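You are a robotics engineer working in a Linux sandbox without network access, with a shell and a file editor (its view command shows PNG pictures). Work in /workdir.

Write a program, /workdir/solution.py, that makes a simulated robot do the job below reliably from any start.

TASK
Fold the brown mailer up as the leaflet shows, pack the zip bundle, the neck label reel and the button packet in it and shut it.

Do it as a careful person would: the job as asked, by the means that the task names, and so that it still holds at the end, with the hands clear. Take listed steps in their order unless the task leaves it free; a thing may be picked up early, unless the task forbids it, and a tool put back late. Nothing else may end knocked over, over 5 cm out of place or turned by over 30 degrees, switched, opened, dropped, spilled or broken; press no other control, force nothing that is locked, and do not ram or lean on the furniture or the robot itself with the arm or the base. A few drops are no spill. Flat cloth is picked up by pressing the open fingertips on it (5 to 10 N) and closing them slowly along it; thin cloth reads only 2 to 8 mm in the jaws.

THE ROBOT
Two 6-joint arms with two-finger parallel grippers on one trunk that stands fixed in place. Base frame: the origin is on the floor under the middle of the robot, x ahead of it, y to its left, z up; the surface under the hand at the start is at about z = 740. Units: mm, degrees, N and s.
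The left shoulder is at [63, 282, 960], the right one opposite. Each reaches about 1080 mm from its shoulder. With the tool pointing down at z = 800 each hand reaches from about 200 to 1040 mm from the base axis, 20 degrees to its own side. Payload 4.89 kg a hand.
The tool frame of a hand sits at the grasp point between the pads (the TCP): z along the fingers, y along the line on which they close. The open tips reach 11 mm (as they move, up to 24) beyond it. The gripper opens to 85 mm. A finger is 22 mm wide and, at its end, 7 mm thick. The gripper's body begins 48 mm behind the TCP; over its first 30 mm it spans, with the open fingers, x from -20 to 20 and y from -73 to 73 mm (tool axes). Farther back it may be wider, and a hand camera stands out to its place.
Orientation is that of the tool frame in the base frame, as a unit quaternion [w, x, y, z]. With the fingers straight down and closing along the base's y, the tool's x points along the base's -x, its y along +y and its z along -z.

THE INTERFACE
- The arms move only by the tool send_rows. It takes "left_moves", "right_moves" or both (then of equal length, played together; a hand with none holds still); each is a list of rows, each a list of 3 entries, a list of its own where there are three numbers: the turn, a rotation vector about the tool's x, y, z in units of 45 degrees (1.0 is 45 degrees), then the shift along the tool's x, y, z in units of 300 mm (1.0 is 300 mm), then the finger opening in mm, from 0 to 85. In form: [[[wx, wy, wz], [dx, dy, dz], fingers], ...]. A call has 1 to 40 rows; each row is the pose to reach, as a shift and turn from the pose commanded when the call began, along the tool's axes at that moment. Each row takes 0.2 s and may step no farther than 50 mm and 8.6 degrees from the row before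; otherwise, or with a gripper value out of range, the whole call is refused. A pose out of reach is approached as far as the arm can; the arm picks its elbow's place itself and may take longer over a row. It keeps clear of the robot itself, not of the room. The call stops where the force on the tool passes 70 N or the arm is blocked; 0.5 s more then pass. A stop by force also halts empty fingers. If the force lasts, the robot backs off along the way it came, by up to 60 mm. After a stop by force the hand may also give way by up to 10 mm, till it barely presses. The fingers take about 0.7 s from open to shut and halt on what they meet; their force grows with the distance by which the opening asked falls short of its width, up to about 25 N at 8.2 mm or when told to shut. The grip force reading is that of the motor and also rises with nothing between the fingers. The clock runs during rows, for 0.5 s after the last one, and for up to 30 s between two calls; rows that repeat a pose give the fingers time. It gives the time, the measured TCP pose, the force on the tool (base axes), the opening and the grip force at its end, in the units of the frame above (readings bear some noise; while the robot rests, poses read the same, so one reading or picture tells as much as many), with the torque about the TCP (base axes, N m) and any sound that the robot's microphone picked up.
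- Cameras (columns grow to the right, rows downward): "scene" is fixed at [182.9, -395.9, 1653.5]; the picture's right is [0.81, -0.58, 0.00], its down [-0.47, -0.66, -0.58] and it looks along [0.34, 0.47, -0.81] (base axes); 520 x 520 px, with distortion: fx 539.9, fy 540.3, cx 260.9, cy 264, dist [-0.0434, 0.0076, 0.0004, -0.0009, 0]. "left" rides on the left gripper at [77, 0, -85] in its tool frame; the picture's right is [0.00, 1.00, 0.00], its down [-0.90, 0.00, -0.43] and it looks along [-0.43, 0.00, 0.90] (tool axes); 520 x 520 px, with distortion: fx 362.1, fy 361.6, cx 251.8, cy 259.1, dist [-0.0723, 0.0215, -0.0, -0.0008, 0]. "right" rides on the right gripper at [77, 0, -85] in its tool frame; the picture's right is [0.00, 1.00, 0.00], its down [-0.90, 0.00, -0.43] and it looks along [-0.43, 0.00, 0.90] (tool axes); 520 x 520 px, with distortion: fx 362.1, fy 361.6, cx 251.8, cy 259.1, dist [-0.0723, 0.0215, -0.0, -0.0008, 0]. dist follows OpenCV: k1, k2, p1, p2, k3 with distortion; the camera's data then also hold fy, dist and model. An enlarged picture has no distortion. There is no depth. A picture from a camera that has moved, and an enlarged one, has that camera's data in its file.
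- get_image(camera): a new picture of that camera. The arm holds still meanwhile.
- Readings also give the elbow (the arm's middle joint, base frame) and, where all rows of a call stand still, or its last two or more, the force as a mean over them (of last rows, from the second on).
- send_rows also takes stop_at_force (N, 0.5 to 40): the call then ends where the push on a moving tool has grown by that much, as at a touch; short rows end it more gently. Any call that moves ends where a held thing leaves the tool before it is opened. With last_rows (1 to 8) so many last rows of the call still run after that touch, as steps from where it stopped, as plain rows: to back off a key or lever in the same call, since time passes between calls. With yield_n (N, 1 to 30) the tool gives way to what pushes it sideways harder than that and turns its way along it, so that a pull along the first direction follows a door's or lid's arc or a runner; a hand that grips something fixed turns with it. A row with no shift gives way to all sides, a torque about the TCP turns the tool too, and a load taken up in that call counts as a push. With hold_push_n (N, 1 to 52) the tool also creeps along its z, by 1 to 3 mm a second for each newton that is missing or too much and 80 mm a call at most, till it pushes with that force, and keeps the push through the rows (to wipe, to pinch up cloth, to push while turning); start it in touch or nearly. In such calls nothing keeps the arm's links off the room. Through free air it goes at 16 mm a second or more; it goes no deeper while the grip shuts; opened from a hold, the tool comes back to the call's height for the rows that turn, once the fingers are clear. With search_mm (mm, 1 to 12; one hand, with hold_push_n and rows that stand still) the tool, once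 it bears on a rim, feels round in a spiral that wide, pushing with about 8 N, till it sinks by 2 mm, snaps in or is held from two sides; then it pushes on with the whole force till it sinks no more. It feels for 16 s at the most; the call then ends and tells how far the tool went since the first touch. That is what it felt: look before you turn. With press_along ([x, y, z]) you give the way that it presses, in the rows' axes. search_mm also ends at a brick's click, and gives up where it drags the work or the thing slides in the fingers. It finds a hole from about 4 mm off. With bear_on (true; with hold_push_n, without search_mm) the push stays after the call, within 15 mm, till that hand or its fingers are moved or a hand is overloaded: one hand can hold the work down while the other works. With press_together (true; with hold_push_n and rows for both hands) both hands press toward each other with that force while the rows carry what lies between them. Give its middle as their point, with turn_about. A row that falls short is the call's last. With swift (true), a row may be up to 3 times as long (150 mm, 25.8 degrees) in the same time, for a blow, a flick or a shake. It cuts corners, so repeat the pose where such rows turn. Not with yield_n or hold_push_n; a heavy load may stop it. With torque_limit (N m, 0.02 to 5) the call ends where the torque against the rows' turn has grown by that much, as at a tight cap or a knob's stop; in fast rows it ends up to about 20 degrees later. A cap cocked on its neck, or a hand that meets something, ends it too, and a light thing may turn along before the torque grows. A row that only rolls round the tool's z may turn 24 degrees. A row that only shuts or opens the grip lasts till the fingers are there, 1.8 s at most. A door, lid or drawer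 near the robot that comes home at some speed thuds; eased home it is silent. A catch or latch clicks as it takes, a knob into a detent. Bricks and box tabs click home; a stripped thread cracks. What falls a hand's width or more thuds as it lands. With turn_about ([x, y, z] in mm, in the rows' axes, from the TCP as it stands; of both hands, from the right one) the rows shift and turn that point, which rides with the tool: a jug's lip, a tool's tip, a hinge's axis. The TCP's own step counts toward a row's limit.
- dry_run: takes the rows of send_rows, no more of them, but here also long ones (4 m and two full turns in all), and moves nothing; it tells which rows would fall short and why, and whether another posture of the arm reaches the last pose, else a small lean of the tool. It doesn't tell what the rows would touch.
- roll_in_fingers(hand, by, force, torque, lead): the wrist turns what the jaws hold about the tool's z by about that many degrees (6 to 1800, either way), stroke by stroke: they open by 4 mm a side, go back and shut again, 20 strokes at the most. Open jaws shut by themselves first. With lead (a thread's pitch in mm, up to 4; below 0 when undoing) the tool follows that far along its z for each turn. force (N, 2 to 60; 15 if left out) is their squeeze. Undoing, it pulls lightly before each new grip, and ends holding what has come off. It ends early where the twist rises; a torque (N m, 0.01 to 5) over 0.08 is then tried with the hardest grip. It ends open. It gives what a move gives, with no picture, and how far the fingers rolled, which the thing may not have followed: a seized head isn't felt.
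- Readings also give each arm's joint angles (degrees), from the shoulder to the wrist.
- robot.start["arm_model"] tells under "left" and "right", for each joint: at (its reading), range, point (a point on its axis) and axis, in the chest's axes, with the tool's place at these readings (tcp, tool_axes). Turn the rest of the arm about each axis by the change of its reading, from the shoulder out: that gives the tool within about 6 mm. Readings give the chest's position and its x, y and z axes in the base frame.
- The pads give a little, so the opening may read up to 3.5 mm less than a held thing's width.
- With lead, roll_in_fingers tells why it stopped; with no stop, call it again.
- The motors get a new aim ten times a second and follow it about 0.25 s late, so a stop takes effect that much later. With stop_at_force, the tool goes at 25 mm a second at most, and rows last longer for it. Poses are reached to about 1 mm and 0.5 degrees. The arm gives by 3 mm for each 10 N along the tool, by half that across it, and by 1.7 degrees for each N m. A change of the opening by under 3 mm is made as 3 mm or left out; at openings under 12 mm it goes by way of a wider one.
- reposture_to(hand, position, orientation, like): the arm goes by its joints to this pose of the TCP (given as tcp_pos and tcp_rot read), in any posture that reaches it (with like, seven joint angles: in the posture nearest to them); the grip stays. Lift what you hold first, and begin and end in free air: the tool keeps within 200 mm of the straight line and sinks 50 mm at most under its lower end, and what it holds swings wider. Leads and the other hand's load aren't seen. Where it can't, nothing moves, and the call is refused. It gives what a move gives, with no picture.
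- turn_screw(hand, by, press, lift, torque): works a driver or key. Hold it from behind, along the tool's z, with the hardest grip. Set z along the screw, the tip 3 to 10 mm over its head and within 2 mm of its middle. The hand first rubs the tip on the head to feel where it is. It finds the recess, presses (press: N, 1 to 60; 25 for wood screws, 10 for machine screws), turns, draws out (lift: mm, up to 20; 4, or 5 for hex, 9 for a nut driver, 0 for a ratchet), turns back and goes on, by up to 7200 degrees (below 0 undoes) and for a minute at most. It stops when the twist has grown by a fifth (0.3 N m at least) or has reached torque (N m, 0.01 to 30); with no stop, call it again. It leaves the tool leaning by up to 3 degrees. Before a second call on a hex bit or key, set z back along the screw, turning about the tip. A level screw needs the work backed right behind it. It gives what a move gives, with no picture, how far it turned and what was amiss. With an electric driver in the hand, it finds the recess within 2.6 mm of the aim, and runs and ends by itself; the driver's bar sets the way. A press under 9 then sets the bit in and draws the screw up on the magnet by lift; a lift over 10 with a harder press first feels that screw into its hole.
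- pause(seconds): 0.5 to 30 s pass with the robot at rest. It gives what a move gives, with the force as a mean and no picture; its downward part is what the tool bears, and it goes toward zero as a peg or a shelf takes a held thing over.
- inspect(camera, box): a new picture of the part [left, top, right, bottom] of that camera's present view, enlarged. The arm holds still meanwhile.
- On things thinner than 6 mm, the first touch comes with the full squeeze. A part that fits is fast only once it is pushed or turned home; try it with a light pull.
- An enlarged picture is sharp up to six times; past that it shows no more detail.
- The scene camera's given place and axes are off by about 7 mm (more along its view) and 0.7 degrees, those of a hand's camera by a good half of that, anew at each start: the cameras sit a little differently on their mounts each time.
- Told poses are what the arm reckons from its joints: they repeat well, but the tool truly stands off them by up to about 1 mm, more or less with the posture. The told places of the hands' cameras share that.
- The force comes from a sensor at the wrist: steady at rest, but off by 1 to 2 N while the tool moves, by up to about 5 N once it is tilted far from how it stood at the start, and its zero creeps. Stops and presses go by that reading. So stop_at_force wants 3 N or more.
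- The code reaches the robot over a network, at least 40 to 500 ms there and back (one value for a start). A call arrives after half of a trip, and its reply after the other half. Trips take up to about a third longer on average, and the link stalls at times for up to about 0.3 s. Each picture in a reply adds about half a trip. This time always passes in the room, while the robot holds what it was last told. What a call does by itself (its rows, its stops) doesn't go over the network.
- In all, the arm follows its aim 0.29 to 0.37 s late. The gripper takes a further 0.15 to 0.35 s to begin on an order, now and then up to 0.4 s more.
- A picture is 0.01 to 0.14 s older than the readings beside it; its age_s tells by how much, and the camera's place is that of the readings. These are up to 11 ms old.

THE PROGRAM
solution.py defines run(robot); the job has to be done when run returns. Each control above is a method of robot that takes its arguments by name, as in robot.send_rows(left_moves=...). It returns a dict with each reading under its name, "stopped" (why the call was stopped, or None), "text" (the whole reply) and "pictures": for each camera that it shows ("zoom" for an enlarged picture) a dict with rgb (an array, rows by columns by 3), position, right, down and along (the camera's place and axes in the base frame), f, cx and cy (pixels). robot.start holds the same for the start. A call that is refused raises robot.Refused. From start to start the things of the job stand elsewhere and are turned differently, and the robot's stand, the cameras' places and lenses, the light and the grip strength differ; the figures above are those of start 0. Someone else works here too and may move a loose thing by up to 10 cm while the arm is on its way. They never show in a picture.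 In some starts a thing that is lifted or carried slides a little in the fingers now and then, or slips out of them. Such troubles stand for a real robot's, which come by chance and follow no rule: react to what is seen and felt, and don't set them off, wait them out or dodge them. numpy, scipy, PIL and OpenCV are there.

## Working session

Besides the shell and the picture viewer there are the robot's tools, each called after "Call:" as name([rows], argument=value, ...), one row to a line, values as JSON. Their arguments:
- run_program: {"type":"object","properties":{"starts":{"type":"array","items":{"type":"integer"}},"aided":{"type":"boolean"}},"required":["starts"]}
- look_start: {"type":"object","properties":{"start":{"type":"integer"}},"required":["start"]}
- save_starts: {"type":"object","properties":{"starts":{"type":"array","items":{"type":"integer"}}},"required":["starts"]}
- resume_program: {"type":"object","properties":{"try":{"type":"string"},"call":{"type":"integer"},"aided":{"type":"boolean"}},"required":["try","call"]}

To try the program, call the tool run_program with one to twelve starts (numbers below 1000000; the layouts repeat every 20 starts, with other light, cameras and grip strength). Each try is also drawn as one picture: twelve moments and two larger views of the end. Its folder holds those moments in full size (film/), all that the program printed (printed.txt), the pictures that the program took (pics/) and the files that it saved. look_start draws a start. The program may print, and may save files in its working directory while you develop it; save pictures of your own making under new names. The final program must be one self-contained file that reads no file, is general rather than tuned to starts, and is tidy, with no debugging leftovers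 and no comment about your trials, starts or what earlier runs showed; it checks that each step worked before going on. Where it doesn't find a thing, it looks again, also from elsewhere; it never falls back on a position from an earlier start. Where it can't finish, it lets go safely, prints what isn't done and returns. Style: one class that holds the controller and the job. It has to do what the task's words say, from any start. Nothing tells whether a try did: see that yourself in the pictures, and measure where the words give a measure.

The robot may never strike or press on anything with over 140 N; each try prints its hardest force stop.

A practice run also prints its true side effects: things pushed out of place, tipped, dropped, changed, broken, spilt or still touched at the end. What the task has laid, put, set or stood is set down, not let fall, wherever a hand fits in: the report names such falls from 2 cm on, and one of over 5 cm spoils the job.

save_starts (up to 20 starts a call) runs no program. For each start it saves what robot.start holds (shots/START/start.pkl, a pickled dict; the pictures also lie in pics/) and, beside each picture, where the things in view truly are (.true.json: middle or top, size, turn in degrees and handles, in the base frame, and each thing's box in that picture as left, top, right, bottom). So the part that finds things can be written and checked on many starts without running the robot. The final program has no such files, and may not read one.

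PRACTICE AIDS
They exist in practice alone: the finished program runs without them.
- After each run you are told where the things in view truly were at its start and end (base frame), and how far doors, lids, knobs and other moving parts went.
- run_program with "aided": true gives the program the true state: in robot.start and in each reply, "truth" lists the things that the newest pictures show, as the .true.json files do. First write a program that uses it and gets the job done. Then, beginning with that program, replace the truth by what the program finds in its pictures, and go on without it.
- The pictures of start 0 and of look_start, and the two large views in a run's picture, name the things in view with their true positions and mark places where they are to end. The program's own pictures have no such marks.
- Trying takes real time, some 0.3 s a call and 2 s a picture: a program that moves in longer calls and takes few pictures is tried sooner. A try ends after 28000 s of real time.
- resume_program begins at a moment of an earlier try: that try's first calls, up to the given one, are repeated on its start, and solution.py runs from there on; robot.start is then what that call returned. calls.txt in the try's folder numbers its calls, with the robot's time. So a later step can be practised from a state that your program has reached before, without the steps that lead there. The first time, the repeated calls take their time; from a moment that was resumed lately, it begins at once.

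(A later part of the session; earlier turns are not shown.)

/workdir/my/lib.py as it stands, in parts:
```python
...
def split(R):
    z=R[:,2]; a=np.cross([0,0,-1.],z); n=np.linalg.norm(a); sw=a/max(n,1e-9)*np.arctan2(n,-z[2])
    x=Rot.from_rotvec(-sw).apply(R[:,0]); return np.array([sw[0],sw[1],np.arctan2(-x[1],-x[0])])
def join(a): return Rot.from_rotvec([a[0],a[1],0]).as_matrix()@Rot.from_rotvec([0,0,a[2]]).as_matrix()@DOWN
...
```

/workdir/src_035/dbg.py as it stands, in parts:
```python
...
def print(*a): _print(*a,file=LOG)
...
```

```bash
cd /workdir; cp final_next.py solution.py
for s in 67 82 85 88; do echo "=== $s"; grep -n "INJECT\|Setback\|False\|Not done\|packed and\|Giving" runs/039_start$s/log.txt | cut -c1-170; done
echo; awk '/== close_side 1/{f=1} f' runs/039_start88/log.txt | grep -v "turn_in\|fold_ear" | cut -c1-235 | head -100
```

```text
=== 67
22:Setback: the zip bundle is not in the fingers
355:The mailer is packed and shut.
=== 82
55:INJECT slip lift_back 1
60:Setback: the card slipped out of the left hand
119:INJECT slip close_side 1 -1
152:RESULT close_side 1 False
254:Setback: the zip bundle is not in the fingers
294:Setback: the neck label reel is not in the fingers
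419:The mailer is packed and shut.
=== 85
155:INJECT slip close_side -1 1
160:Setback: the card slipped out of the left hand
279:INJECT slip bend_flap -1
283:Setback: the card slipped out of the right hand
368:The mailer is packed and shut.
=== 88
109:INJECT slip close_side 1 -1
142:RESULT close_side 1 False
181:RESULT close_side 1 False
215:RESULT close_side 1 False
248:RESULT close_side 1 False
282:RESULT close_side 1 False
284:Not done: closing the left side, closing the right side, packing the zip bundle, packing the neck label reel, packing the button packet, bending the tuck flap, foldin

== close_side 1 t=210 call 87 edge 400.0
  #88 pinch:847 |r p[ 62. -98.  51.] e[-1.3  0.6  0.1] F[-2. -1.  1.] o40.4 c[ 0.  -0.3] z1 h0 f=82 b=79
  #89 pinch:848 |r p[ 62. -98.  51.] e[-1.3  0.6  0.1] F[-2. -1.  1.] o2.8 c[-1.   0.8] z2 h-1 f=82 b=79
  #90 close_side:1057 |r p[  81. -101.   51.] e[-1.1 -0.2  1.8] F[-3. -1.  9.] o3.2 c[25.  -1.5] z2 h-1 f=82 b=86
  #91 stand_back:307 |l p[ 15. 140. 320.] e[ 0.  -0.1 -0.1] F[-0. -0.  0.] o84.8 c[-1.  0.] z2 h0 f=82 b=86
LOOK #92 close_side 1 [520.1   0.2  -0.2] f=82 b=86 Lid=2 lW=2 lO=-2 rfe=-3 rT=2 (174 0.99) ERR [ 1.1  0.2 -0.2] 
  #93 close_side:1072 |l p[ 60. 204. 166.] e[-0.1  0.4  0.4] F[1. 1. 0.] o0.0 c[-1.1 -0.2] z2 h0 f=82 b=86
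  #110 raise_flap:996 |l p[-47. 194.  92.] e[-0.7  0.5  0.2] F[ 1.  2. -1.] o45.6 c[-0.1 -0.2] z2 h0 b=87 lfe=83
  #111 raise_flap:997 |r p[  62. -106.   65.] e[-1.1  0.   0.4] F[-2. -1.  0.] o2.8 |l p[-12. 280.  84.] e[-0.1  0.1  0.5] F[ 1.  1. -0.] o0.0 c[-0.1 -2.2] z25 h0 f=82 b=77 rO=2
INJECT slip close_side 1 -1
  #112 raise_flap:997 |r p[  62. -106.   65.] e[-1.1 -0.1  0.2] F[-2. -1.  1.] o14.0 c[-1.1 -5.2] z1 h-2 f=82 b=76
  #113 raise_flap:997 |r p[  64. -139.   72.] e[-1.4 -0.2 -0.1] F[-3. -1.  1.] o14.0 c[-2.1 -5.2] z1 h-2 b=76
  #114 raise_flap:997 |r p[  63. -139.   72.] e[-1.5 -0.2  0.1] F[-3. -1.  2.] o3.2 c[-2.1 -5.2] z2 h-2 b=78 rbe=-4
  #115 raise_flap:998 |l p[-12. 239.  24.] e[-0.2  0.4  1.2] F[1. 4. 3.] o0.0 c[-1.1 -5.2] z2 h-2 b=79 rbe=-3
  #116 raise_flap:999 |r p[  57. -102.   58.] e[ 0.5 -3.7  8.4] F[ -3. -13.  24.] o3.2 c[-1.2 19.8] z2 h1 b=87 lfe=83
  #117 raise_flap:1000 |l p[-12. 121. 127.] e[ 0.1 -0.3  0.6] F[1. 2. 0.] o50.0 c[-2.2 20.8] z2 h1 b=87 lfe=83 lbe=83
  #118 raise_flap:1003 |l p[-12.  83.  91.] e[-0.4  0.5  0.2] F[1. 1. 0.] o44.0 c[-2.2 20.8] z2 h1 f=82 b=87 lfe=83 lbe=83
  #119 close_side:1080 |l p[-12.  81.  85.] e[-0.4  0.   0.6] F[ 0.  0. -0.] o44.0 c[-2.2 20.8] z2 h1 f=82 b=87 lfe=83 lbe=83
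  #120 close_side:1080 |l p[-12.  79.  78.] e[-0.4  0.1  0.8] F[0. 1. 0.] o40.8 c[-2.2 20.8] z2 h2 f=82 b=87 lfe=83 lbe=83
  #121 close_side:1080 |l p[-13.  79.  69.] e[-0.5  0.4  0.1] F[0. 0. 0.] o38.0 c[-2.2 20.8] z2 h2 f=82 b=87 lfe=83 lbe=83
  #122 close_side:1080 |l p[-13.  79.  58.] e[-1.  -0.   0.9] F[ 0. -0.  1.] o32.8 c[-2.2 21.8] z2 h2 f=82 b=87 lfe=83 lbe=83 rbe=2
  #123 latch_wall:1025 |l p[-12.  73.  44.] e[-0.3  0.3  0.7] F[ 0. -0.  0.] o44.0 c[-2.2 21.8] z2 h2 f=82 b=87 lfe=83 lbe=83 rbe=2
  #124 latch_wall:1027 |l p[-12.  74.  35.] e[0.3 0.4 5.2] F[-1.  1. 11.] o44.8 c[-5.2 19.8] z1 h4 f=91 b=87 lfe=78 lbe=82 rbe=4
  #125 latch_wall:1027 |l p[-12.  78.  35.] e[ 0.1 -0.   4.4] F[-0.  0.  9.] o34.4 c[-5.2 19.8] z1 h4 f=90 b=87 lfe=78 lbe=84 rbe=4
  #126 latch_wall:1027 |l p[-12.  83.  36.] e[0.4 0.2 4.5] F[-0.  0. 11.] o25.6 c[-5.2 19.8] z1 h4 f=91 b=87 lfe=77 lbe=83 rbe=4
  #127 latch_wall:1027 |l p[-12.  88.  36.] e[0.3 1.1 4.4] F[-1.  2. 10.] o17.6 c[-5.2 19.8] z1 h4 f=91 b=87 lfe=76 lbe=83 rbe=4
  #128 latch_wall:1027 |l p[-12.  90.  37.] e[0.1 0.6 4.6] F[-0.  2. 10.] o11.2 c[-5.2 19.8] z1 h4 f=91 b=86 lfe=78 lbe=84 rbe=4
  #129 latch_wall:1027 |l p[-11.  90.  37.] e[0.6 0.1 5.1] F[ 2. -0. 11.] o0.0 c[-5.2 19.8] z1 h4 f=90 b=86 lfe=86 lbe=92 rbe=4
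  #130 latch_wall:1030 |l p[-11.  90.  37.] e[0.9 0.2 5.1] F[ 1. -0. 12.] o0.0 c[-5.2 19.8] z1 h4 f=90 b=86 lfe=86 lbe=92 rbe=4
  #131 latch_wall:1031 |l p[-11.  90.  36.] e[ 1.  -0.   4.6] F[-0. -1. -0.] o26.0 c[-5.2 20.8] z2 h3 f=83 b=87 lfe=72 lbe=79 rbe=3
  #132 latch_wall:1032 |l p[-13.  90. 116.] e[-0.8  0.3 -0. ] F[ 0. -1. -1.] o26.0 c[-5.2 20.8] z2 h3 f=83 lfe=72 lbe=79 rbe=3
  #133 latch_wall:1033 |l p[-12.  90. 116.] e[-0.5 -0.1  0.5] F[ 0. -0. -1.] o0.0 c[-5.2 20.8] z2 h3 f=83 lfe=72 lbe=79 rbe=3
  #134 latch_wall:1034 |l p[-13.  90. 107.] e[-0.7 -0.2  0.9] F[ 0. -0.  0.] o0.0 c[-5.2 20.8] z2 h3 f=83 b=87 lfe=72 lbe=79 rbe=3
  #135 latch_wall:1036 |l p[-13.  89.  84.] e[-0.6 -0.   0.2] F[-0. -0.  0.] o0.0 c[-5.2 20.8] z2 h3 f=83 b=87 lfe=72 lbe=79 rbe=3
  #136 latch_wall:1036 |l p[-13.  89.  84.] e[-0.6 -0.   0.3] F[ 0. -0.  0.] o0.0 c[-5.2 20.8] z2 h3 f=83 b=87 lfe=72 lbe=79 rbe=3
  #137 latch_wall:1036 |l p[-13.  89.  84.] e[-0.6 -0.   0.3] F[-0. -0.  0.] o0.0 c[-5.2 20.8] z2 h3 f=83 b=87 lfe=72 lbe=79 rbe=3
  #138 latch_wall:1037 |l p[-13.  89. 129.] e[-0.6 -0.4  0.3] F[-0. -0. -0.] o0.0 c[-4.2 20.8] z2 h3 b=87 lfe=72 lbe=79 rbe=3
  #139 latch_wall:1038 |l p[-37. 149. 159.] e[-0.4 -0.5 -0. ] F[ 0. -0. -0.] o0.0 c[-4.2 20.8] z2 h3 b=87 lfe=72 lbe=79 rbe=3
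  #140 close_side:1085 |r p[ 57. -99.  57.] e[-0.  -0.4  7.2] F[-2. -1.  1.] o38.0 c[-4.2 20.8] z1 h3 b=80 lfe=72 lbe=79
  #141 close_side:1086 |r p[  56. -188.   84.] e[-1.3 -0.1 -0.1] F[-3. -0.  1.] o38.0 c[-4.2 20.8] z1 h3 lfe=72 lbe=79
  #142 stand_back:307 |l p[ 15. 140. 320.] e[-0.  -0.2 -0.2] F[ 0. -0. -1.] o85.2 |r p[  15. -140.  319.] e[-0.6 -0.1 -0.6] F[-0.  0. -0.] o85.2 c[-4.2 20.8] z1 h3 f=83 b=80 lfe=72 lbe=79
LOOK #144 close_side 1 [516.1  21.5   3. ] f=83 b=79 lfe=90 lbe=88 lW=2 lO=-2 lT=2 rfe=-2 rT=2 (470 0.99) ERR [ 0.1  0.5 -0. ] lfe+18 lbe+9
RESULT close_side 1 False
  #145 pinch:847 |r p[ 62. -98.  51.] e[-1.2  0.  -0. ] F[-3. -1.  1.] o40.0 c[-0.1 -0.5] z1 h0 f=83 b=80 lbe=79
  #146 pinch:848 |r p[ 62. -98.  50.] e[-1.3 -0.1 -0.1] F[-3. -1.  1.] o2.8 c[-1.1 -0.5] z2 h0 f=83 b=79 lbe=79
  #147 close_side:1057 |r p[  53. -123.   51.] e[-0.8 -0.3  1.8] F[-2. -2.  7.] o3.2 c[  1.8 -21.7] z2 h-3 f=82 b=87 lbe=79
  #148 stand_back:307 |l p[ 15. 140. 320.] e[-0.1  0.1  0. ] F[-0.  0. -1.] o85.2 c[-1.  0.] z2 h0 f=82 b=87 lbe=79
LOOK #149 close_side 1 [520.2  -0.2   0.1] f=83 b=87 lfe=90 lbe=88 lW=2 lO=-2 rfe=-3 (194 0.99) ERR [ 1.2 -0.2  0.1] lbe+9
  #150 close_side:1072 |l p[ 60. 203. 166.] e[ 0.1 -0.1  0.7] F[ 1.  1. -0.] o0.0 c[-1.2  0.2] z2 h-0 f=82 b=87 lbe=79
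  #151 raise_flap:996 |l p[ 59. 213. 201.] e[-0.8 -0.2  0.5] F[ 0.  2. -1.] o0.0 c[-1.2  0.2] z2 h-0 f=82 b=87
  #152 raise_flap:997 |r p[  62. -105.   64.] e[-0.7  0.3 -0.2] F[-3. -1.  0.] o2.8 |l p[-12. 280.  83.] e[-0.2 -0.1  0.4] F[1. 1. 0.] o0.0 c[-0.2 -1.8] z25 h-0 f=82 b=77 rO=2
  #153 raise_flap:998 |l p[-12. 239.  24.] e[-0.1  0.9  0.5] F[-1.  7.  0.] o0.0 c[-0.2 -4.8] z23 h-0 b=77 rO=2
  #154 raise_flap:999 |r p[ 55. -99.  51.] e[-1.  -0.3  1.6] F[-4. -3.  6.] o3.2 c[-1.2 -0.8] z2 h-0 b=87 lO=10 lT=5 lI=5
  #155 raise_flap:1000 |l p[-12. 121. 127.] e[-0.3 -0.2  1. ] F[1. 2. 0.] o50.0 c[-1.2  0.2] z2 h-0 b=87 lfe=90 lbe=90 lO=90 lT=7 lI=6
  #156 raise_flap:1003 |l p[-12.  83.  92.] e[-0.2 -0.2  1.2] F[1. 1. 3.] o44.4 c[-1.2  0.2] z1 h-0 b=87 lfe=90 lbe=89 lO=89 lT=62 lI=24
  #157 close_side:1080 |l p[-12.  81.  85.] e[-0.3  0.2  1.1] F[1. 2. 3.] o42.4 c[-1.2  0.2] z1 h-0 b=87 lfe=91 lbe=89 lO=88 lT=70 lI=31
  #158 close_side:1080 |l p[-12.  79.  79.] e[-0.2  0.3  1.6] F[-0.  1.  2.] o41.2 c[-1.2  0.2] z1 h-0 b=87 lfe=96 lbe=90 lO=90 lT=71 lI=44
  #159 close_side:1080 |l p[-12.  78.  70.] e[ 0.  -0.1  1.6] F[ 0. -0.  3.] o37.6 c[-1.2  0.2] z1 h-0 f=77 b=87 lfe=94 lbe=90 lO=90 lT=69 lI=63
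  #160 close_side:1080 |l p[-12.  79.  58.] e[-0.2  0.2  1. ] F[1. 0. 1.] o32.4 c[-1.2  0.2] z2 h-0 f=78 b=87 lfe=92 lbe=90 lO=90 lT=65 lI=84 STOP stopped in row 2 (left hand): the held thing left the tool; the commanded pose is now th
  #161 close_side:1080 |l p[-12.  79.  58.] e[-0.2  0.3  1.1] F[-0.  1.  3.] o32.4 c[-1.2 -0.8] z1 h-0 f=78 b=87 lfe=92 lbe=89 lO=90 lT=65 lI=85
  #162 latch_wall:1025 |l p[-12.  73.  44.] e[ 0.4 -0.4  0.7] F[1. 1. 2.] o44.4 c[-1.2  0.2] z1 h-0 f=78 b=87 lfe=92 lbe=90 lO=90 lT=65 lI=81
  #163 latch_wall:1027 |l p[-12.  74.  34.] e[0.3 0.9 4.6] F[-1.  4. 13.] o45.6 c[-1.2 -0.8] z2 h-0 f=78 b=87 lfe=94 lbe=93 lO=90 lT=64 lI=88
  #164 latch_wall:1027 |l p[-12.  78.  32.] e[0.1 0.2 1.1] F[-1.  3.  3.] o33.6 c[-1.2 -0.8] z2 h-0 f=78 b=87 lfe=93 lbe=94 lO=90 lT=62 lI=98
  #165 latch_wall:1027 |l p[-12.  82.  32.] e[ 0.  -0.4  0.2] F[-0.  1. -0.] o24.4 c[-1.2 -0.8] z2 h-0 f=78 b=87 lfe=92 lbe=90 lO=90 lT=59 lI=108
  #166 latch_wall:1027 |l p[-12.  87.  32.] e[ 0.  -0.2 -0.2] F[ 0. -1. -1.] o16.4 c[-1.2  0.2] z2 h-0 f=78 b=87 lfe=90 lbe=90 lO=90 lT=60 lI=114
  #167 latch_wall:1027 |l p[-12.  90.  32.] e[-0.2 -0.1 -0.1] F[-0.  1. -1.] o9.2 c[-1.2 -0.8] z2 h-0 f=79 b=87 lfe=90 lbe=90 lO=90 lT=59 lI=120
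  #168 latch_wall:1027 |l p[-12.  90.  32.] e[-0.1 -0.7 -0. ] F[-0.  1. -1.] o9.2 c[-1.2 -0.8] z2 h-0 f=80 b=87 lfe=90 lbe=90 lO=90 lT=60 lI=120
  #169 latch_wall:1030 |l p[-12.  90.  31.] e[ 0.3 -0.1 -0.9] F[ 1.  1. -4.] o9.2 c[-1.2  0.2] z3 h-0 f=80 b=87 lfe=90 lbe=90 lO=90 lT=60 lI=119
  #170 latch_wall:1031 |l p[-12.  90.  32.] e[ 0.3 -0.2 -0.3] F[ 0. -1. -2.] o26.4 c[-1.2  0.2] z2 h-0 f=80 b=87 lfe=90 lbe=90 lO=90 lT=55 lI=116
  #171 latch_wall:1032 |l p[-12.  90. 116.] e[ 0.2 -0.5 -0.1] F[-0.  0. -1.] o26.4 c[-0.2  0.2] z2 h-0 b=87 lfe=83 lbe=84 lO=51 lT=38 lI=72
  #172 latch_wall:1033 |l p[-12.  90. 116.] e[ 0.1 -0.3  0.5] F[-0.  0. -1.] o0.0 c[-0.2  0.2] z2 h-0 b=87 lfe=83 lbe=84 lO=51 lT=38 lI=72
  #173 latch_wall:1034 |l p[-12.  90. 106.] e[ 0.3 -0.7  0.7] F[-0. -0.  0.] o0.0 c[-0.2  0.2] z2 h-0 b=87 lfe=83 lbe=84 lO=51 lT=38 lI=72
  #174 latch_wall:1036 |l p[-11.  88. 100.] e[ 0.7 -1.  16.7] F[-1. -0.  2.] o0.0 c[-0.2  0.2] z2 h-0 b=87 lfe=87 lbe=84 lO=51 lT=39 lI=77 STOP touch
  #175 latch_wall:1036 |l p[-11.  88. 100.] e[ 0.8 -0.8 16.5] F[ 0. -0.  2.] o0.0 c[-0.2  0.2] z2 h-0 b=87 lfe=87 lbe=84 lO=51 lT=38 lI=79 STOP touch
  #176 latch_wall:1036 |l p[-11.  89. 100.] e[ 0.8 -0.5 16.4] F[ 0. -1.  3.] o0.0 c[-0.2  0.2] z2 h-0 b=87 lfe=87 lbe=84 lO=51 lT=38 lI=79 STOP touch
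  #177 latch_wall:1037 |l p[-12.  90. 144.] e[-0.1  0.1 -1. ] F[-0.  0. -0.] o0.0 c[-0.2  0.2] z2 h-0 b=87 lfe=83 lbe=84 lT=38 lI=72
  #178 latch_wall:1038 |l p[-37. 150. 174.] e[-0.2  0.  -1.6] F[ 0. -0. -0.] o0.0 c[-0.2  0.2] z2 h-0 b=87 lT=38 lI=72
  #179 close_side:1085 |r p[ 56. -99.  51.] e[-0.5 -0.3  1.8] F[-2. -1.  1.] o38.0 c[-0.2  0.2] z1 h-0 b=80 lT=38 lI=72
  #180 close_side:1086 |r p[  55. -187.   85.] e[-1.   0.   1.2] F[-2. -0.  1.] o38.0 c[-0.2  0.2] z1 h-0 lfe=83 lO=50 lT=38 lI=72
  #181 stand_back:307 |l p[ 15. 139. 318.] e[-0.  -0.7 -1.8] F[-0.  0. -1.] o85.2 |r p[  14. -140.  322.] e[-1.  -0.4  1.6] F[-0. -0.  0.] o85.2 c[-0.2  0.2] z1 h-0 lfe=83 lbe=83 lO=50 lT=38 lI=72
LOOK #183 close_side 1 [520.3  -0.   -0.2] f=81 b=79 lfe=90 lbe=90 lW=2 lO=50 lT=49 rfe=-2 rT=2 (452 0.99) ERR [ 0.3 -0.  -0.2] lfe+7 lbe+7 lT+12
RESULT close_side 1 False
  #184 pinch:847 |r p[ 64. -99.  51.] e[ 0.5 -0.6  0.1] F[-3. -1.  1.] o40.4 c[-0.3  0. ] z1 h0 f=80 b=80 lbe=83
  #185 pinch:848 |r p[ 64. -99.  51.] e[ 0.3 -0.5  0. ] F[-3. -2.  1.] o2.8 c[-0.3  0. ] z2 h0 f=80 b=79 lbe=83
  #186 close_side:1057 |r p[ 57. -99.  52.] e[ 0.4 -0.9  2.1] F[-2. -1. 11.] o3.2 c[0.7 0. ] z2 h0 f=80 b=87 lbe=84
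  #187 stand_back:307 |l p[ 15. 140. 321.] e[0.4 0.3 0.6] F[ 0. -1. -0.] o85.2 c[1. 0.] z2 h0 f=80 b=87 lbe=84
LOOK #188 close_side 1 [522.1  -0.4  -0.1] f=80 b=87 lfe=90 lbe=89 lO=49 lT=50 rfe=-4 (166 0.99) ERR [ 1.1 -0.4 -0.1] lbe+6
  #189 catch_flap:1012 |l p[-13. 172.  96.] e[-0.9 -0.   0.9] F[0. 2. 0.] o82.0 c[-1.1  0.4] z2 h0 b=87 lfe=83 lbe=84 lO=50 lT=38 lI=72
  #190 catch_flap:1013 |l p[-13.  81.  90.] e[-0.8  0.6  1.3] F[ 1.  2. -0.] o48.4 c[-1.1  0.4] z2 h0 b=87 lfe=89 lbe=89 lO=89 lT=38 lI=72
  #191 close_side:1080 |l p[-12.  82.  86.] e[-0.1  0.7  1.3] F[0. 2. 0.] o42.8 c[-1.1  0.4] z2 h0 b=87 lfe=89 lbe=89 lO=89 lT=38 lI=72
  #192 close_side:1080 |l p[-13.  80.  78.] e[-0.9  0.5  1.1] F[0. 2. 1.] o40.0 c[-1.1  0.4] z2 h0 b=87 lfe=89 lbe=90 lO=90 lT=41 lI=78
  #193 close_side:1080 |l p[-13.  79.  70.] e[-1.   0.4  1.1] F[0. 1. 1.] o36.4 c[-1.1  0.4] z2 h0 f=80 b=87 lfe=90 lbe=90 lO=90 lT=47 lI=88
  #194 close_side:1080 |l p[-12.  79.  58.] e[-0.4  0.8  1.1] F[-0.  1.  1.] o31.6 c[-2.1  0.4] z2 h0 f=80 b=87 lfe=90 lbe=90 lO=90 lT=52 lI=98 STOP stopped in row 2 (left hand): the held thing left the tool; the commanded pose is now 
  #195 close_side:1080 |l p[-12.  79.  58.] e[0.4 0.5 0.6] F[-1.  1.  1.] o31.6 c[-1.1  0.4] z2 h0 f=80 b=87 lfe=90 lbe=90 lO=90 lT=52 lI=98
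  #196 latch_wall:1025 |l p[-12.  73.  44.] e[ 0.4 -0.1  0.6] F[-0.  0.  1.] o44.8 c[-1.1  0.4] z2 h0 f=80 b=87 lfe=89 lbe=90 lO=90 lT=50 lI=96
  #197 latch_wall:1027 |l p[-11.  74.  34.] e[0.8 1.1 4.8] F[-1.  5. 10.] o44.4 c[-1.1 -0.6] z2 h0 f=80 b=87 lfe=91 lbe=92 lO=90 lT=50 lI=101
  #198 latch_wall:1027 |l p[-12.  79.  32.] e[0.4 0.8 1.3] F[0. 4. 3.] o33.2 c[-1.1 -0.6] z2 h0 f=80 b=87 lfe=90 lbe=90 lO=90 lT=54 lI=107
  #199 latch_wall:1027 |l p[-12.  83.  32.] e[ 0.2 -0.1  0. ] F[-0.  2. -0.] o23.6 c[-2.1 -0.6] z2 h0 f=80 b=87 lfe=90 lbe=90 lO=90 lT=53 lI=114
  #200 latch_wall:1027 |l p[-12.  87.  32.] e[-0.   0.2  0.4] F[-1.  2. -1.] o14.4 c[-2.1 -0.6] z2 h0 f=80 b=87 lfe=90 lbe=90 lO=90 lT=56 lI=119
  #201 latch_wall:1027 |l p[-12.  89.  32.] e[-0.  -0.4 -0.2] F[-0.  1. -1.] o10.0 c[-2.1 -0.6] z2 h0 f=80 b=87 lfe=90 lbe=90 lO=90 lT=59 lI=120
```

```bash
cd /workdir; python3 - <<'E'
import re,glob
for f in sorted(glob.glob('runs/03[149]_start*/log.txt')):
    on=False; out=[]; cur={}
    for l in open(f):
        if l.startswith('=='): on=l.startswith('== close_side 1')
        if not on: continue
        if l.startswith('RESULT'): print(f.split('/')[1],l.split()[-1],' '.join(out)); out=[]; continue
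        m=re.match(r'\s+#(\d+) (\w+):(\d+)',l)
        if not m: continue
        for k,v in re.findall(r' (f|lfe|lT)=(-?\d+)',l): cur[k]=v
        if (m.group(2)=='close_side' and '|l' in l and ' lT=' in l and ' lO=' in l) or (m.group(2)=='raise_flap' and ' lO=' in l and ' lT=' in l and int(cur['lT'])>30) or (m.group(2)=='latch_wall' and len(out)<8):
            out.append(f"{cur.get('f')}/{cur.get('lfe')}/{cur.get('lT')}")
E
echo; awk '/== close_side 1/{f=1} f' runs/039_start67/log.txt | grep -v "fold_ear" | cut -c1-200 | sed -n 13,42p
```

```text
031_start36 True 89/90/70 89/90/75 82/90/79 82/90/82 83/90/86 83/90/87 83/91/88 84/91/89
031_start40 True 82/89/72 82/92/82 82/92/84 82/92/86 83/92/86 83/91/87 83/94/88 83/94/88
031_start41 False 81/89/72 82/89/82 82/90/84 82/89/86 83/89/87
031_start41 False 81/89/66 81/89/75 81/90/79 82/90/82 82/90/84 82/94/84 83/93/85 83/90/83
031_start41 False 81/89/47 81/89/52 81/89/59 81/89/66 81/89/64 81/90/66 81/90/67 81/90/69
031_start41 False 81/90/48 81/90/50 81/90/57 81/90/63 81/90/62 81/91/66 81/91/65 81/91/67
031_start42 True 83/89/73 83/90/83 83/90/85 82/90/87 82/89/87 83/89/87 83/94/87 83/93/88
031_start45 True 82/89/73 82/90/84 82/91/85 82/91/86 82/90/86 83/90/86 83/94/87 83/93/88
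031_start46 True 82/89/74 82/91/82 82/91/84 82/91/86 83/90/86 83/91/87 83/94/88 83/93/88
031_start47 True 82/89/72 82/89/83 82/92/84 82/93/85 82/91/85 83/91/86 83/94/87 83/93/88
031_start49 True 82/89/74 82/90/84 82/94/82 81/92/82 81/89/81 82/89/80 82/94/80 82/92/79
031_start51 True 83/89/74 83/90/86 83/90/88 83/89/89 83/89/90 83/89/90 84/91/90 84/91/90
031_start52 True 83/89/74 83/90/86 82/91/86 82/90/86 82/89/87 83/89/87 83/94/88 83/93/88
031_start54 True 82/90/70 82/90/77 82/90/82 83/90/86 83/90/88 83/90/88 84/91/89 84/91/90
031_start57 True 83/89/76 83/92/85 83/92/87 83/91/89 83/91/90 84/91/90 84/92/91 84/91/91
034_start60 True None/None/None None/None/None None/None/None None/None/None None/None/None None/None/None None/None/None None/None/None
034_start61 True None/None/None None/None/None None/None/None None/None/None None/None/None None/None/None None/None/None None/None/None
034_start63 True None/None/None None/None/None None/None/None None/None/None None/None/None None/None/None None/None/None None/None/None
034_start64 True None/None/None None/None/None None/None/None None/None/None None/None/None None/None/None None/None/None None/None/None
034_start66 True None/None/None None/None/None None/None/None None/None/None None/None/None None/None/None None/None/None None/None/None
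034_start68 True None/None/None None/None/None None/None/None None/None/None None/None/None None/None/None None/None/None None/None/None
034_start69 True None/None/None None/None/None None/None/None None/None/None None/None/None None/None/None None/None/None None/None/None
034_start73 True None/None/None None/None/None None/None/None None/None/None None/None/None None/None/None None/None/None None/None/None
034_start74 True None/None/None None/None/None None/None/None None/None/None None/None/None None/None/None None/None/None None/None/None
034_start75 True None/None/None None/None/None None/None/None None/None/None None/None/None None/None/None None/None/None None/None/None
034_start78 True None/None/None None/None/None None/None/None None/None/None None/None/None None/None/None None/None/None None/None/None
034_start79 True None/None/None None/None/None None/None/None None/None/None None/None/None None/None/None None/None/None None/None/None
039_start67 True 83/89/73 83/91/83 83/91/85 82/90/87 83/90/88 83/90/89 84/93/89 84/93/90
039_start82 False 82/83/None 82/83/None 82/83/None 82/83/None 82/83/None 82/83/None 82/83/None 82/83/None
039_start82 True 82/90/67 82/90/70 82/90/75 82/90/78 82/89/80 82/89/83 83/94/85 83/93/85
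039_start85 True 82/89/72 82/90/82 82/90/85 83/90/87 83/90/89 84/91/90 84/94/90 84/93/90
039_start88 False 82/83/None 91/78/None 90/78/None 91/77/None 91/76/None 91/78/None 90/86/None 90/86/None
039_start88 False 82/90/62 82/91/70 82/96/71 77/94/69 78/92/65 78/92/65 78/92/65 78/94/64
039_start88 False 80/89/38 80/89/41 80/90/47 80/90/52 80/90/52 80/89/50 80/91/50 80/90/54
039_start88 False 80/89/37 80/89/41 80/89/47 80/90/51 80/89/50 80/90/51 80/90/53 80/90/51
039_start88 False 80/89/37 80/89/42 80/89/47 80/90/52 80/89/50 80/91/53 80/90/51 80/90/54

  #117 turn_in:956 |l p[ 44. 186.  56.] e[-0.2 -0.1 -0.4] F[-0. -1. -3.] o44.9 c[-1.9  0. ] z2 h-1 b=87 lbe=84
  #119 turn_in:947 |l p[-20. 108.  43.] e[0.  0.1 0.4] F[-1.  1. -2.] o0.0 c[-0.9 -1. ] z2 h-1 b=87 lfe=104 lbe=84
  #120 turn_in:948 |l p[-58. 145.  41.] e[-0.1 -0.3  0.4] F[-0. -1. -2.] o0.0 c[-1.9 -1. ] z2 h-1 b=87 lfe=52 lbe=84
  #121 turn_in:949 |l p[-58. 145.  41.] e[-0.1 -0.4  0.4] F[-0. -1. -2.] o44.9 c[-1.9 -1. ] z2 h-1 b=87 lfe=52 lbe=84
  #122 turn_in:950 |l p[-40. 108.  42.] e[-0.2  0.3  0.1] F[-1.  1. -2.] o44.9 c[-1.9 -1. ] z2 h-1 f=83 b=87 lfe=99 lbe=84
  #123 turn_in:951 |l p[-43.  78.  42.] e[-0.1  0.3  0.4] F[-1.  0. -2.] o27.1 c[-1.9 -1. ] z1 h-1 f=90 b=87 lfe=146 lbe=84
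  #125 turn_in:956 |l p[-46. 184.  57.] e[-0.3  0.   0.5] F[-0. -1. -3.] o45.2 c[-1.9 -1. ] z2 h-1 b=87 lfe=83 lbe=84
  #126 raise_flap:996 |l p[-46. 194.  92.] e[0.2 0.1 0.2] F[-0. -1. -3.] o45.2 c[-1.9 -1. ] z2 h-1 b=87 lfe=83
  #127 raise_flap:997 |r p[  60. -105.   65.] e[ 0.4  0.2 -0. ] F[-3. -2. -1.] o2.6 |l p[-12. 280.  83.] e[ 0.4 -0.5  0. ] F[-0. -1. -1.] o0.0 c[-1.9 -2. ] z25 h-1 f=83 b=77 rO=2
  #128 raise_flap:998 |l p[-12. 239.  23.] e[-0.3  0.3  0. ] F[-1.  5. -1.] o0.0 c[-1. -4.] z23 h-1 b=77 rO=2
  #129 raise_flap:999 |r p[ 54. -99.  51.] e[ 0.5 -0.7  1.2] F[-2. -3.  5.] o2.6 c[-1.9 -1. ] z2 h-1 b=87 lO=10 lT=5 lI=5
  #130 raise_flap:1000 |l p[-11. 121. 127.] e[ 0.6 -0.1  0.5] F[-0.  1. -0.] o49.5 c[-1.9  0. ] z1 h-1 b=87 lfe=90 lbe=90 lO=90 lT=7 lI=6
  #131 raise_flap:1003 |l p[-12.  83.  91.] e[ 0.1 -0.1  0.5] F[-0. -0.  2.] o43.9 c[-1.9 -1. ] z1 h-1 b=87 lfe=89 lbe=89 lO=88 lT=73 lI=12
  #132 close_side:1080 |l p[-12.  81.  85.] e[0.1 0.  1.1] F[-0.  0.  2.] o41.9 c[-1.9 -1. ] z1 h-1 b=87 lfe=91 lbe=89 lO=89 lT=83 lI=14
  #133 close_side:1080 |l p[-11.  79.  79.] e[ 0.7 -0.2  1.7] F[-1.  0.  3.] o41.9 c[-1.9 -1. ] z1 h-1 b=87 lfe=91 lbe=89 lO=89 lT=85 lI=27
  #134 close_side:1080 |l p[-11.  78.  70.] e[ 0.7 -0.1  0.7] F[-0. -0.  2.] o37.3 c[-1.9 -1. ] z1 h-1 f=82 b=87 lfe=90 lbe=89 lO=89 lT=87 lI=44
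  #135 close_side:1080 |l p[-12.  78.  58.] e[ 0.  -0.1  0.6] F[-1. -0.  2.] o32.7 c[-1.9 -1. ] z1 h-1 f=83 b=87 lfe=90 lbe=89 lO=89 lT=88 lI=61
  #136 latch_wall:1025 |l p[-12.  73.  44.] e[0.3 0.1 0.8] F[0. 0. 2.] o43.9 c[-1.9 -1. ] z1 h-1 f=83 b=87 lfe=90 lbe=89 lO=89 lT=89 lI=57
  #137 latch_wall:1027 |l p[-12.  74.  34.] e[0.5 0.6 4.3] F[-1.  4. 11.] o45.2 c[-1.9 -1. ] z1 h-1 f=84 b=87 lfe=93 lbe=92 lO=90 lT=89 lI=62
  #138 latch_wall:1027 |l p[-12.  78.  32.] e[ 0.1 -0.1  1.6] F[-1.  2.  4.] o33.7 c[-2.9 -1. ] z1 h-1 f=84 b=87 lfe=93 lbe=92 lO=90 lT=90 lI=70
  #139 latch_wall:1027 |l p[-12.  83.  32.] e[0.4 0.1 0.1] F[-1. -0.  0.] o25.1 c[-2.9 -1. ] z2 h-1 f=83 b=87 lfe=89 lbe=89 lO=89 lT=80 lI=88 STOP stopped in row 2 (left hand): the held thing left the
  #140 latch_wall:1027 |l p[-12.  83.  32.] e[0.4 0.1 0.1] F[-0. -0.  0.] o25.1 c[-2.9 -1. ] z2 h-1 f=83 b=87 lfe=89 lbe=89 lO=89 lT=80 lI=88
  #141 latch_wall:1027 |l p[-12.  86.  32.] e[ 0.1 -0.6  0.3] F[ 1. -3. -0.] o17.2 c[-2.9  0. ] z2 h-1 f=83 b=87 lfe=89 lbe=89 lO=89 lT=73 lI=101 STOP stopped in row 2 (left hand): the held thing left
  #142 latch_wall:1027 |l p[-12.  86.  32.] e[ 0.1 -0.6  0.3] F[-1. -1. -0.] o17.2 c[-2.9  0. ] z2 h-1 f=83 b=87 lfe=89 lbe=89 lO=90 lT=73 lI=101
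  #143 latch_wall:1027 |l p[-12.  90.  32.] e[0.  0.1 0.1] F[-0. -1.  0.] o9.6 c[-2.9  0. ] z2 h-1 f=83 b=87 lfe=90 lbe=90 lO=90 lT=71 lI=109
  #144 latch_wall:1027 |l p[-12.  90.  32.] e[ 0.  -0.4  0.3] F[-1. -1. -0.] o9.6 c[-2.9  0. ] z2 h-1 f=83 b=87 lfe=90 lbe=90 lO=90 lT=71 lI=109
  #145 latch_wall:1030 |l p[-12.  90.  32.] e[-0.1  0.  -0.2] F[-1. -1.  0.] o9.2 c[-2.9  0. ] z4 h-1 f=83 b=87 lfe=90 lbe=90 lO=90 lT=76 lI=104
  #146 latch_wall:1031 |l p[-12.  90.  32.] e[-0.1  0.1 -0.1] F[-1. -0.  0.] o26.1 c[-1.9  0. ] z2 h-1 f=83 b=87 lfe=90 lbe=90 lO=90 lT=76 lI=104
  #147 latch_wall:1032 |l p[-12.  90. 116.] e[-0.1  0.  -0.2] F[-0. -0.  0.] o26.1 c[-1.9  0. ] z2 h-1 b=87 lfe=90 lbe=90 lO=90 lT=76 lI=104
  #148 latch_wall:1033 |l p[-12.  90. 116.] e[-0.1  0.  -0.1] F[-1. -0.  0.] o0.0 c[-1.9  0. ] z2 h-1 b=87 lfe=90 lbe=90 lO=90 lT=76 lI=104
```

```bash
cd /workdir; sed -n '/INJECT slip close_side 1/,/== close_side -1/p' runs/039_start82/log.txt | cut -c1-190 | grep -v "latch_wall:103[2-8]" | head -60; ls runs/039_start88/pics | grep png | tr '\n' ' '
```

```text
INJECT slip close_side 1 -1
  #119 raise_flap:997 |r p[  62. -107.   65.] e[ 0.5 -0.8  0.3] F[-0.  1. -1.] o14.0 c[-2.9 -5.4] z1 h-1 f=82 b=75
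  #120 raise_flap:997 |r p[  64. -140.   73.] e[ 0.2 -0.9  0.9] F[-0.  1. -1.] o14.0 c[-2.9 -5.4] z1 h-2 b=75
  #121 raise_flap:997 |r p[  64. -140.   73.] e[-0.  -0.7  1. ] F[-0.  1.  1.] o3.1 c[-2.9 -5.4] z2 h-2 b=78 rbe=-4
  #122 raise_flap:998 |l p[-12. 239.  24.] e[-0.1  0.8  1.1] F[-2.  2.  6.] o0.0 c[-1.9 -6.4] z2 h-2 b=79 rbe=-4
  #123 raise_flap:999 |r p[  61. -105.   62.] e[ 5.3 -6.1 12.7] F[ 10. -11.  32.] o9.6 c[-19.   25.6] z2 h-2 b=64 lfe=83 lbe=84 rbe=-12
  #124 raise_flap:1000 |l p[-12. 121. 126.] e[-0.5 -0.1  0.3] F[-1. -0.  1.] o49.9 c[-21.   27.6] z3 h-2 b=64 lfe=83 lbe=84 rbe=-11
  #125 raise_flap:1003 |l p[-12.  83.  91.] e[-0.1 -0.3  0.6] F[-1. -1.  2.] o43.9 c[-22.   27.6] z3 h-1 f=82 b=64 lfe=83 lbe=84 rbe=-11
  #126 close_side:1080 |l p[-12.  81.  84.] e[-0.3 -0.2  0.2] F[-1. -1.  1.] o43.9 c[-22.   27.6] z3 h-1 f=82 b=64 lfe=83 lbe=84 rbe=-11
  #127 close_side:1080 |l p[-12.  79.  78.] e[-0.2  0.   0.9] F[-0. -0.  0.] o40.8 c[-22.   27.6] z3 h-1 f=82 b=64 lfe=83 lbe=84 rbe=-11
  #128 close_side:1080 |l p[-12.  78.  70.] e[-0.  -0.4  0.7] F[-0. -0.  0.] o38.0 c[-22.   27.6] z3 h-1 f=82 b=64 lfe=83 lbe=84 rbe=-11
  #129 close_side:1080 |l p[-12.  78.  57.] e[-0.4 -0.3  0.2] F[-0. -0.  1.] o32.8 c[-22.   28.6] z3 h-1 f=82 b=64 lfe=83 lbe=84 rbe=-11
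  #130 latch_wall:1025 |l p[-12.  73.  44.] e[-0.2 -0.   0.9] F[ 0. -0.  1.] o43.9 c[-23.   28.6] z3 h-1 f=82 b=64 lfe=83 lbe=84 rbe=-10
  #131 latch_wall:1027 |l p[-12.  72.  30.] e[-0.2 -0.7  0.5] F[-0. -0.  1.] o43.9 c[-23.   28.6] z3 h-1 f=82 b=64 lfe=83 lbe=84 rbe=-10
  #132 latch_wall:1027 |l p[-12.  78.  31.] e[ 0.2 -0.4  0.5] F[ 0. -1.  0.] o34.1 c[-23.   28.6] z3 h-1 f=82 b=64 lfe=83 lbe=84 rbe=-10
  #133 latch_wall:1027 |l p[-12.  83.  32.] e[ 0.1 -0.1  0.6] F[ 0. -1.  0.] o24.7 c[-23.   28.6] z3 h-1 f=82 b=64 lfe=83 lbe=84 rbe=-10
  #134 latch_wall:1027 |l p[-12.  86.  32.] e[-0.3 -0.5  0.5] F[ 0. -1.  0.] o16.9 c[-23.   28.6] z4 h-1 f=82 b=64 lfe=83 lbe=84 rbe=-10
  #135 latch_wall:1027 |l p[-12.  89.  33.] e[ 0.1 -0.4  0.9] F[ 0. -1.  0.] o10.9 c[-23.   28.6] z4 h-1 f=82 b=64 lfe=83 lbe=84 rbe=-10
  #136 latch_wall:1027 |l p[-12.  90.  32.] e[-0.2 -0.2  0.6] F[ 0. -0.  0.] o0.0 c[-23.   28.6] z4 h-1 f=82 b=64 lfe=83 lbe=84 rbe=-10
  #137 latch_wall:1030 |l p[-12.  90.  32.] e[ 0.  -0.1  0.2] F[-0. -0. -0.] o0.0 c[-23.   28.6] z2 h-1 f=82 b=61 lfe=83 lbe=84 rbe=-10
  #138 latch_wall:1031 |l p[-12.  90.  32.] e[-0.4 -0.2  0.4] F[-0.  0.  0.] o26.0 c[-23.   28.6] z2 h-1 f=82 b=61 lfe=83 lbe=84 rbe=-10
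  #147 close_side:1085 |r p[  59. -101.   62.] e[ 3.3 -2.6 12.2] F[ 0.  1. -1.] o38.5 c[-20.   30.6] z1 h-2 b=67 lfe=83 lbe=84
  #148 close_side:1086 |r p[  57. -189.   85.] e[ 0.4 -0.7  0.7] F[ 1.  1. -1.] o38.5 c[-20.   30.6] z1 h-2 f=82 lfe=83 lbe=84
  #149 stand_back:307 |l p[ 15. 140. 320.] e[-0.2 -0.  -0.1] F[ 0.  0. -0.] o85.3 |r p[  15. -141.  320.] e[-0.2 -0.6  0.2] F[-0. -1.  0.] o85.3 c[-20.   30.6] z1 h-2 f=82 b=67 lfe=83 lbe=84
LOOK #151 close_side 1 [534.1  32.1  -2. ] f=82 b=66 lfe=89 lbe=88 rT=2 (462 0.98) ERR [0.1 1.1 0. ] lfe+6 lbe+4
RESULT close_side 1 False
  #152 pinch:847 |r p[ 74. -99.  48.] e[-0.2 -0.9  0.9] F[ 1.  0. -1.] o40.3 c[-0.  -1.1] z1 h-0 f=82 b=67 lbe=84
  #153 pinch:848 |r p[ 74. -99.  48.] e[-0.2 -1.1  0.9] F[ 1.  0. -1.] o2.9 c[-0.  -1.1] z2 h-0 f=82 b=67 lbe=84
  #154 close_side:1057 |r p[  81. -129.   52.] e[ 0.5 -1.3  2.6] F[1. 1. 2.] o2.9 c[ 21.1 -32.3] z2 h2 f=82 b=87 lbe=84
  #155 stand_back:307 |l p[ 15. 140. 320.] e[ 0.  -0.2  0. ] F[ 0. -0. -1.] o85.3 c[ 1. -1.] z2 h0 f=82 b=87 lbe=84
LOOK #156 close_side 1 [553.6   0.1   0.1] f=82 b=87 lfe=89 lbe=88 rfe=-3 rT=2 (193 0.99) ERR [-0.4  1.1  0.1] lbe+4
  #157 close_side:1072 |l p[ 60. 203. 166.] e[-0.2  0.2  0.3] F[-1. -0.  2.] o0.0 c[-0.6 -1.1] z2 h-0 f=82 b=87 lbe=84
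  #158 raise_flap:996 |l p[ 60. 213. 201.] e[-0.2  0.1  0.7] F[-2. -1.  1.] o0.0 c[-0.6 -1.1] z2 h-0 f=82 b=87
  #159 raise_flap:997 |r p[  62. -107.   64.] e[ 0.5 -0.8 -0.1] F[-0.  1. -1.] o2.9 |l p[-12. 281.  83.] e[-0.1  0.2 -0.3] F[-1. -0.  2.] o0.0 c[-0.6 -3.1] z24 h-0 f=82 b=77 rO=2
  #160 raise_flap:998 |l p[-12. 239.  23.] e[0.3 0.6 0.1] F[-2.  3.  1.] o0.0 c[-0.6 -5.1] z24 h-0 b=77 rO=2
  #161 raise_flap:999 |r p[  57. -100.   52.] e[ 1.1 -1.1  2.6] F[1. 0. 6.] o2.9 c[-0.6 -1.1] z2 h-0 b=87 lO=10 lT=5 lI=4
  #162 raise_flap:1000 |l p[-12. 121. 127.] e[0.2 0.3 0.5] F[-0.  1.  1.] o49.9 c[-0.6 -1.1] z2 h1 b=87 lfe=89 lbe=89 lO=89 lT=7 lI=6
  #163 raise_flap:1003 |l p[-12.  82.  91.] e[ 0.2 -0.6  0.9] F[-1. -0.  4.] o44.5 c[-0.6 -1.1] z1 h-0 b=87 lfe=90 lbe=90 lO=90 lT=67 lI=16
  #164 close_side:1080 |l p[-12.  81.  86.] e[ 0.1 -0.2  1.4] F[-1. -0.  4.] o42.1 c[-0.6 -1.1] z1 h-0 b=87 lfe=90 lbe=90 lO=90 lT=70 lI=29
  #165 close_side:1080 |l p[-12.  79.  79.] e[ 0.3 -0.3  1.5] F[-1. -0.  4.] o41.6 c[-0.6 -1.1] z1 h-0 b=87 lfe=90 lbe=90 lO=90 lT=75 lI=40
  #166 close_side:1080 |l p[-12.  78.  70.] e[-0.1 -0.7  1.4] F[ 0. -1.  3.] o38.0 c[-0.6 -1.1] z1 h-0 f=82 b=87 lfe=90 lbe=90 lO=90 lT=78 lI=54
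  #167 close_side:1080 |l p[-12.  78.  58.] e[ 0.4 -0.5  0.8] F[-0. -1.  2.] o33.3 c[-0.6 -1.1] z1 h-0 f=82 b=87 lfe=89 lbe=90 lO=90 lT=80 lI=69
  #168 latch_wall:1025 |l p[-12.  73.  44.] e[ 0.1 -0.1  0.7] F[ 0. -1.  2.] o44.5 c[-0.6 -1.1] z1 h-0 f=82 b=87 lfe=89 lbe=89 lO=88 lT=83 lI=64
  #169 latch_wall:1027 |l p[-12.  74.  32.] e[0.1 1.  2.3] F[-1.  4.  6.] o45.2 c[-0.6 -1.1] z1 h-0 f=83 b=87 lfe=94 lbe=90 lO=90 lT=85 lI=67
  #170 latch_wall:1027 |l p[-12.  78.  31.] e[ 0.3 -0.3  0.4] F[0. 0. 1.] o34.8 c[-0.6 -1.1] z2 h-0 f=83 b=87 lfe=93 lbe=90 lO=90 lT=85 lI=75
  #171 latch_wall:1027 |l p[-12.  82.  32.] e[ 0.3 -0.6  0.5] F[ 1. -2.  0.] o25.5 c[-0.6 -1.1] z2 h-0 f=83 b=87 lfe=89 lbe=89 lO=89 lT=84 lI=83
  #172 latch_wall:1027 |l p[-12.  86.  32.] e[-0.  -0.4  0.2] F[ 0. -1.  1.] o17.2 c[-0.6 -2.1] z2 h-0 f=83 b=87 lfe=90 lbe=90 lO=90 lT=74 lI=106 STOP stopped in row 2 (left hand): the held 
  #173 latch_wall:1027 |l p[-12.  86.  32.] e[ 0.1 -0.4  0.2] F[ 0. -1.  0.] o17.2 c[-0.6 -2.1] z2 h-0 f=83 b=87 lfe=90 lbe=90 lO=90 lT=74 lI=106
  #174 latch_wall:1027 |l p[-12.  89.  32.] e[ 0.1 -0.4  0.3] F[ 1. -1.  0.] o11.2 c[-0.6 -1.1] z2 h-0 f=83 b=87 lfe=90 lbe=90 lO=90 lT=74 lI=105
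  #175 latch_wall:1027 |l p[-12.  89.  32.] e[ 0.1 -0.7  0.7] F[ 1. -3.  0.] o9.1 c[-0.6 -1.1] z2 h-0 f=83 b=87 lfe=90 lbe=90 lO=90 lT=75 lI=105
  #176 latch_wall:1030 |l p[-12.  90.  31.] e[-0.2 -0.6 -0.5] F[ 2. -3.  0.] o9.1 c[-0.6 -0.1] z2 h-0 f=86 b=87 lfe=90 lbe=90 lO=90 lT=80 lI=100 heard: click, click
  #177 latch_wall:1031 |l p[-12.  90.  32.] e[ 0.2 -0.1 -0. ] F[-0. -1.  0.] o26.5 c[-0.6 -2.1] z2 h-0 f=87 b=87 lfe=90 lbe=90 lO=90 lT=80 lI=100
  #186 close_side:1085 |r p[  57. -100.   52.] e[ 0.9 -1.5  2.2] F[ 1.  0. -1.] o38.0 c[-0.6 -1.1] z1 h-0 b=88 lfe=90 lT=91
  #187 close_side:1086 |r p[  56. -189.   86.] e[ 0.4 -1.7  2.1] F[ 1.  1. -1.] o38.0 c[-0.6 -1.1] z1 h-0 lfe=90 lO=90 lT=91 lI=89
  #188 stand_back:307 |l p[ 15. 140. 319.] e[-0.3 -0.5 -0.7] F[-0. -0. -0.] o84.8 |r p[  15. -143.  322.] e[ 0.3 -2.9  1.8] F[ 0. -1. -0.] o85.3 c[-0.6 -1.1] z1 h-0 lfe=90 lbe=90 lO=90 lT=91
LOOK #190 close_side 1 [553.4  -0.9   0.1] f=88 b=87 lfe=90 lbe=90 lO=89 lT=90 rT=3 (364 0.98) ERR [0.4 0.1 0.1] 
RESULT close_side 1 True
== close_side -1 t=455 call 190 edge 448.0
000_left.png 000_right.png 000_scene.png 002_left.png 003_right.png 006_left.png 007_right.png 010_right.png 022_right.png 036_left.png 037_right.png 047_left.png 048_right.png 059_left.png 060_right.png 077_left.png 078_right.png 098_left.png 099_right.png 112_left.png 113_right.png 119_left.png 177_left.png 178_right.png 183_left.png 220_left.png 221_right.png 226_left.png 256_left.png 257_right.png 263_left.png 292_left.png 293_right.png 298_left.png 328_left.png 329_right.png 
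```

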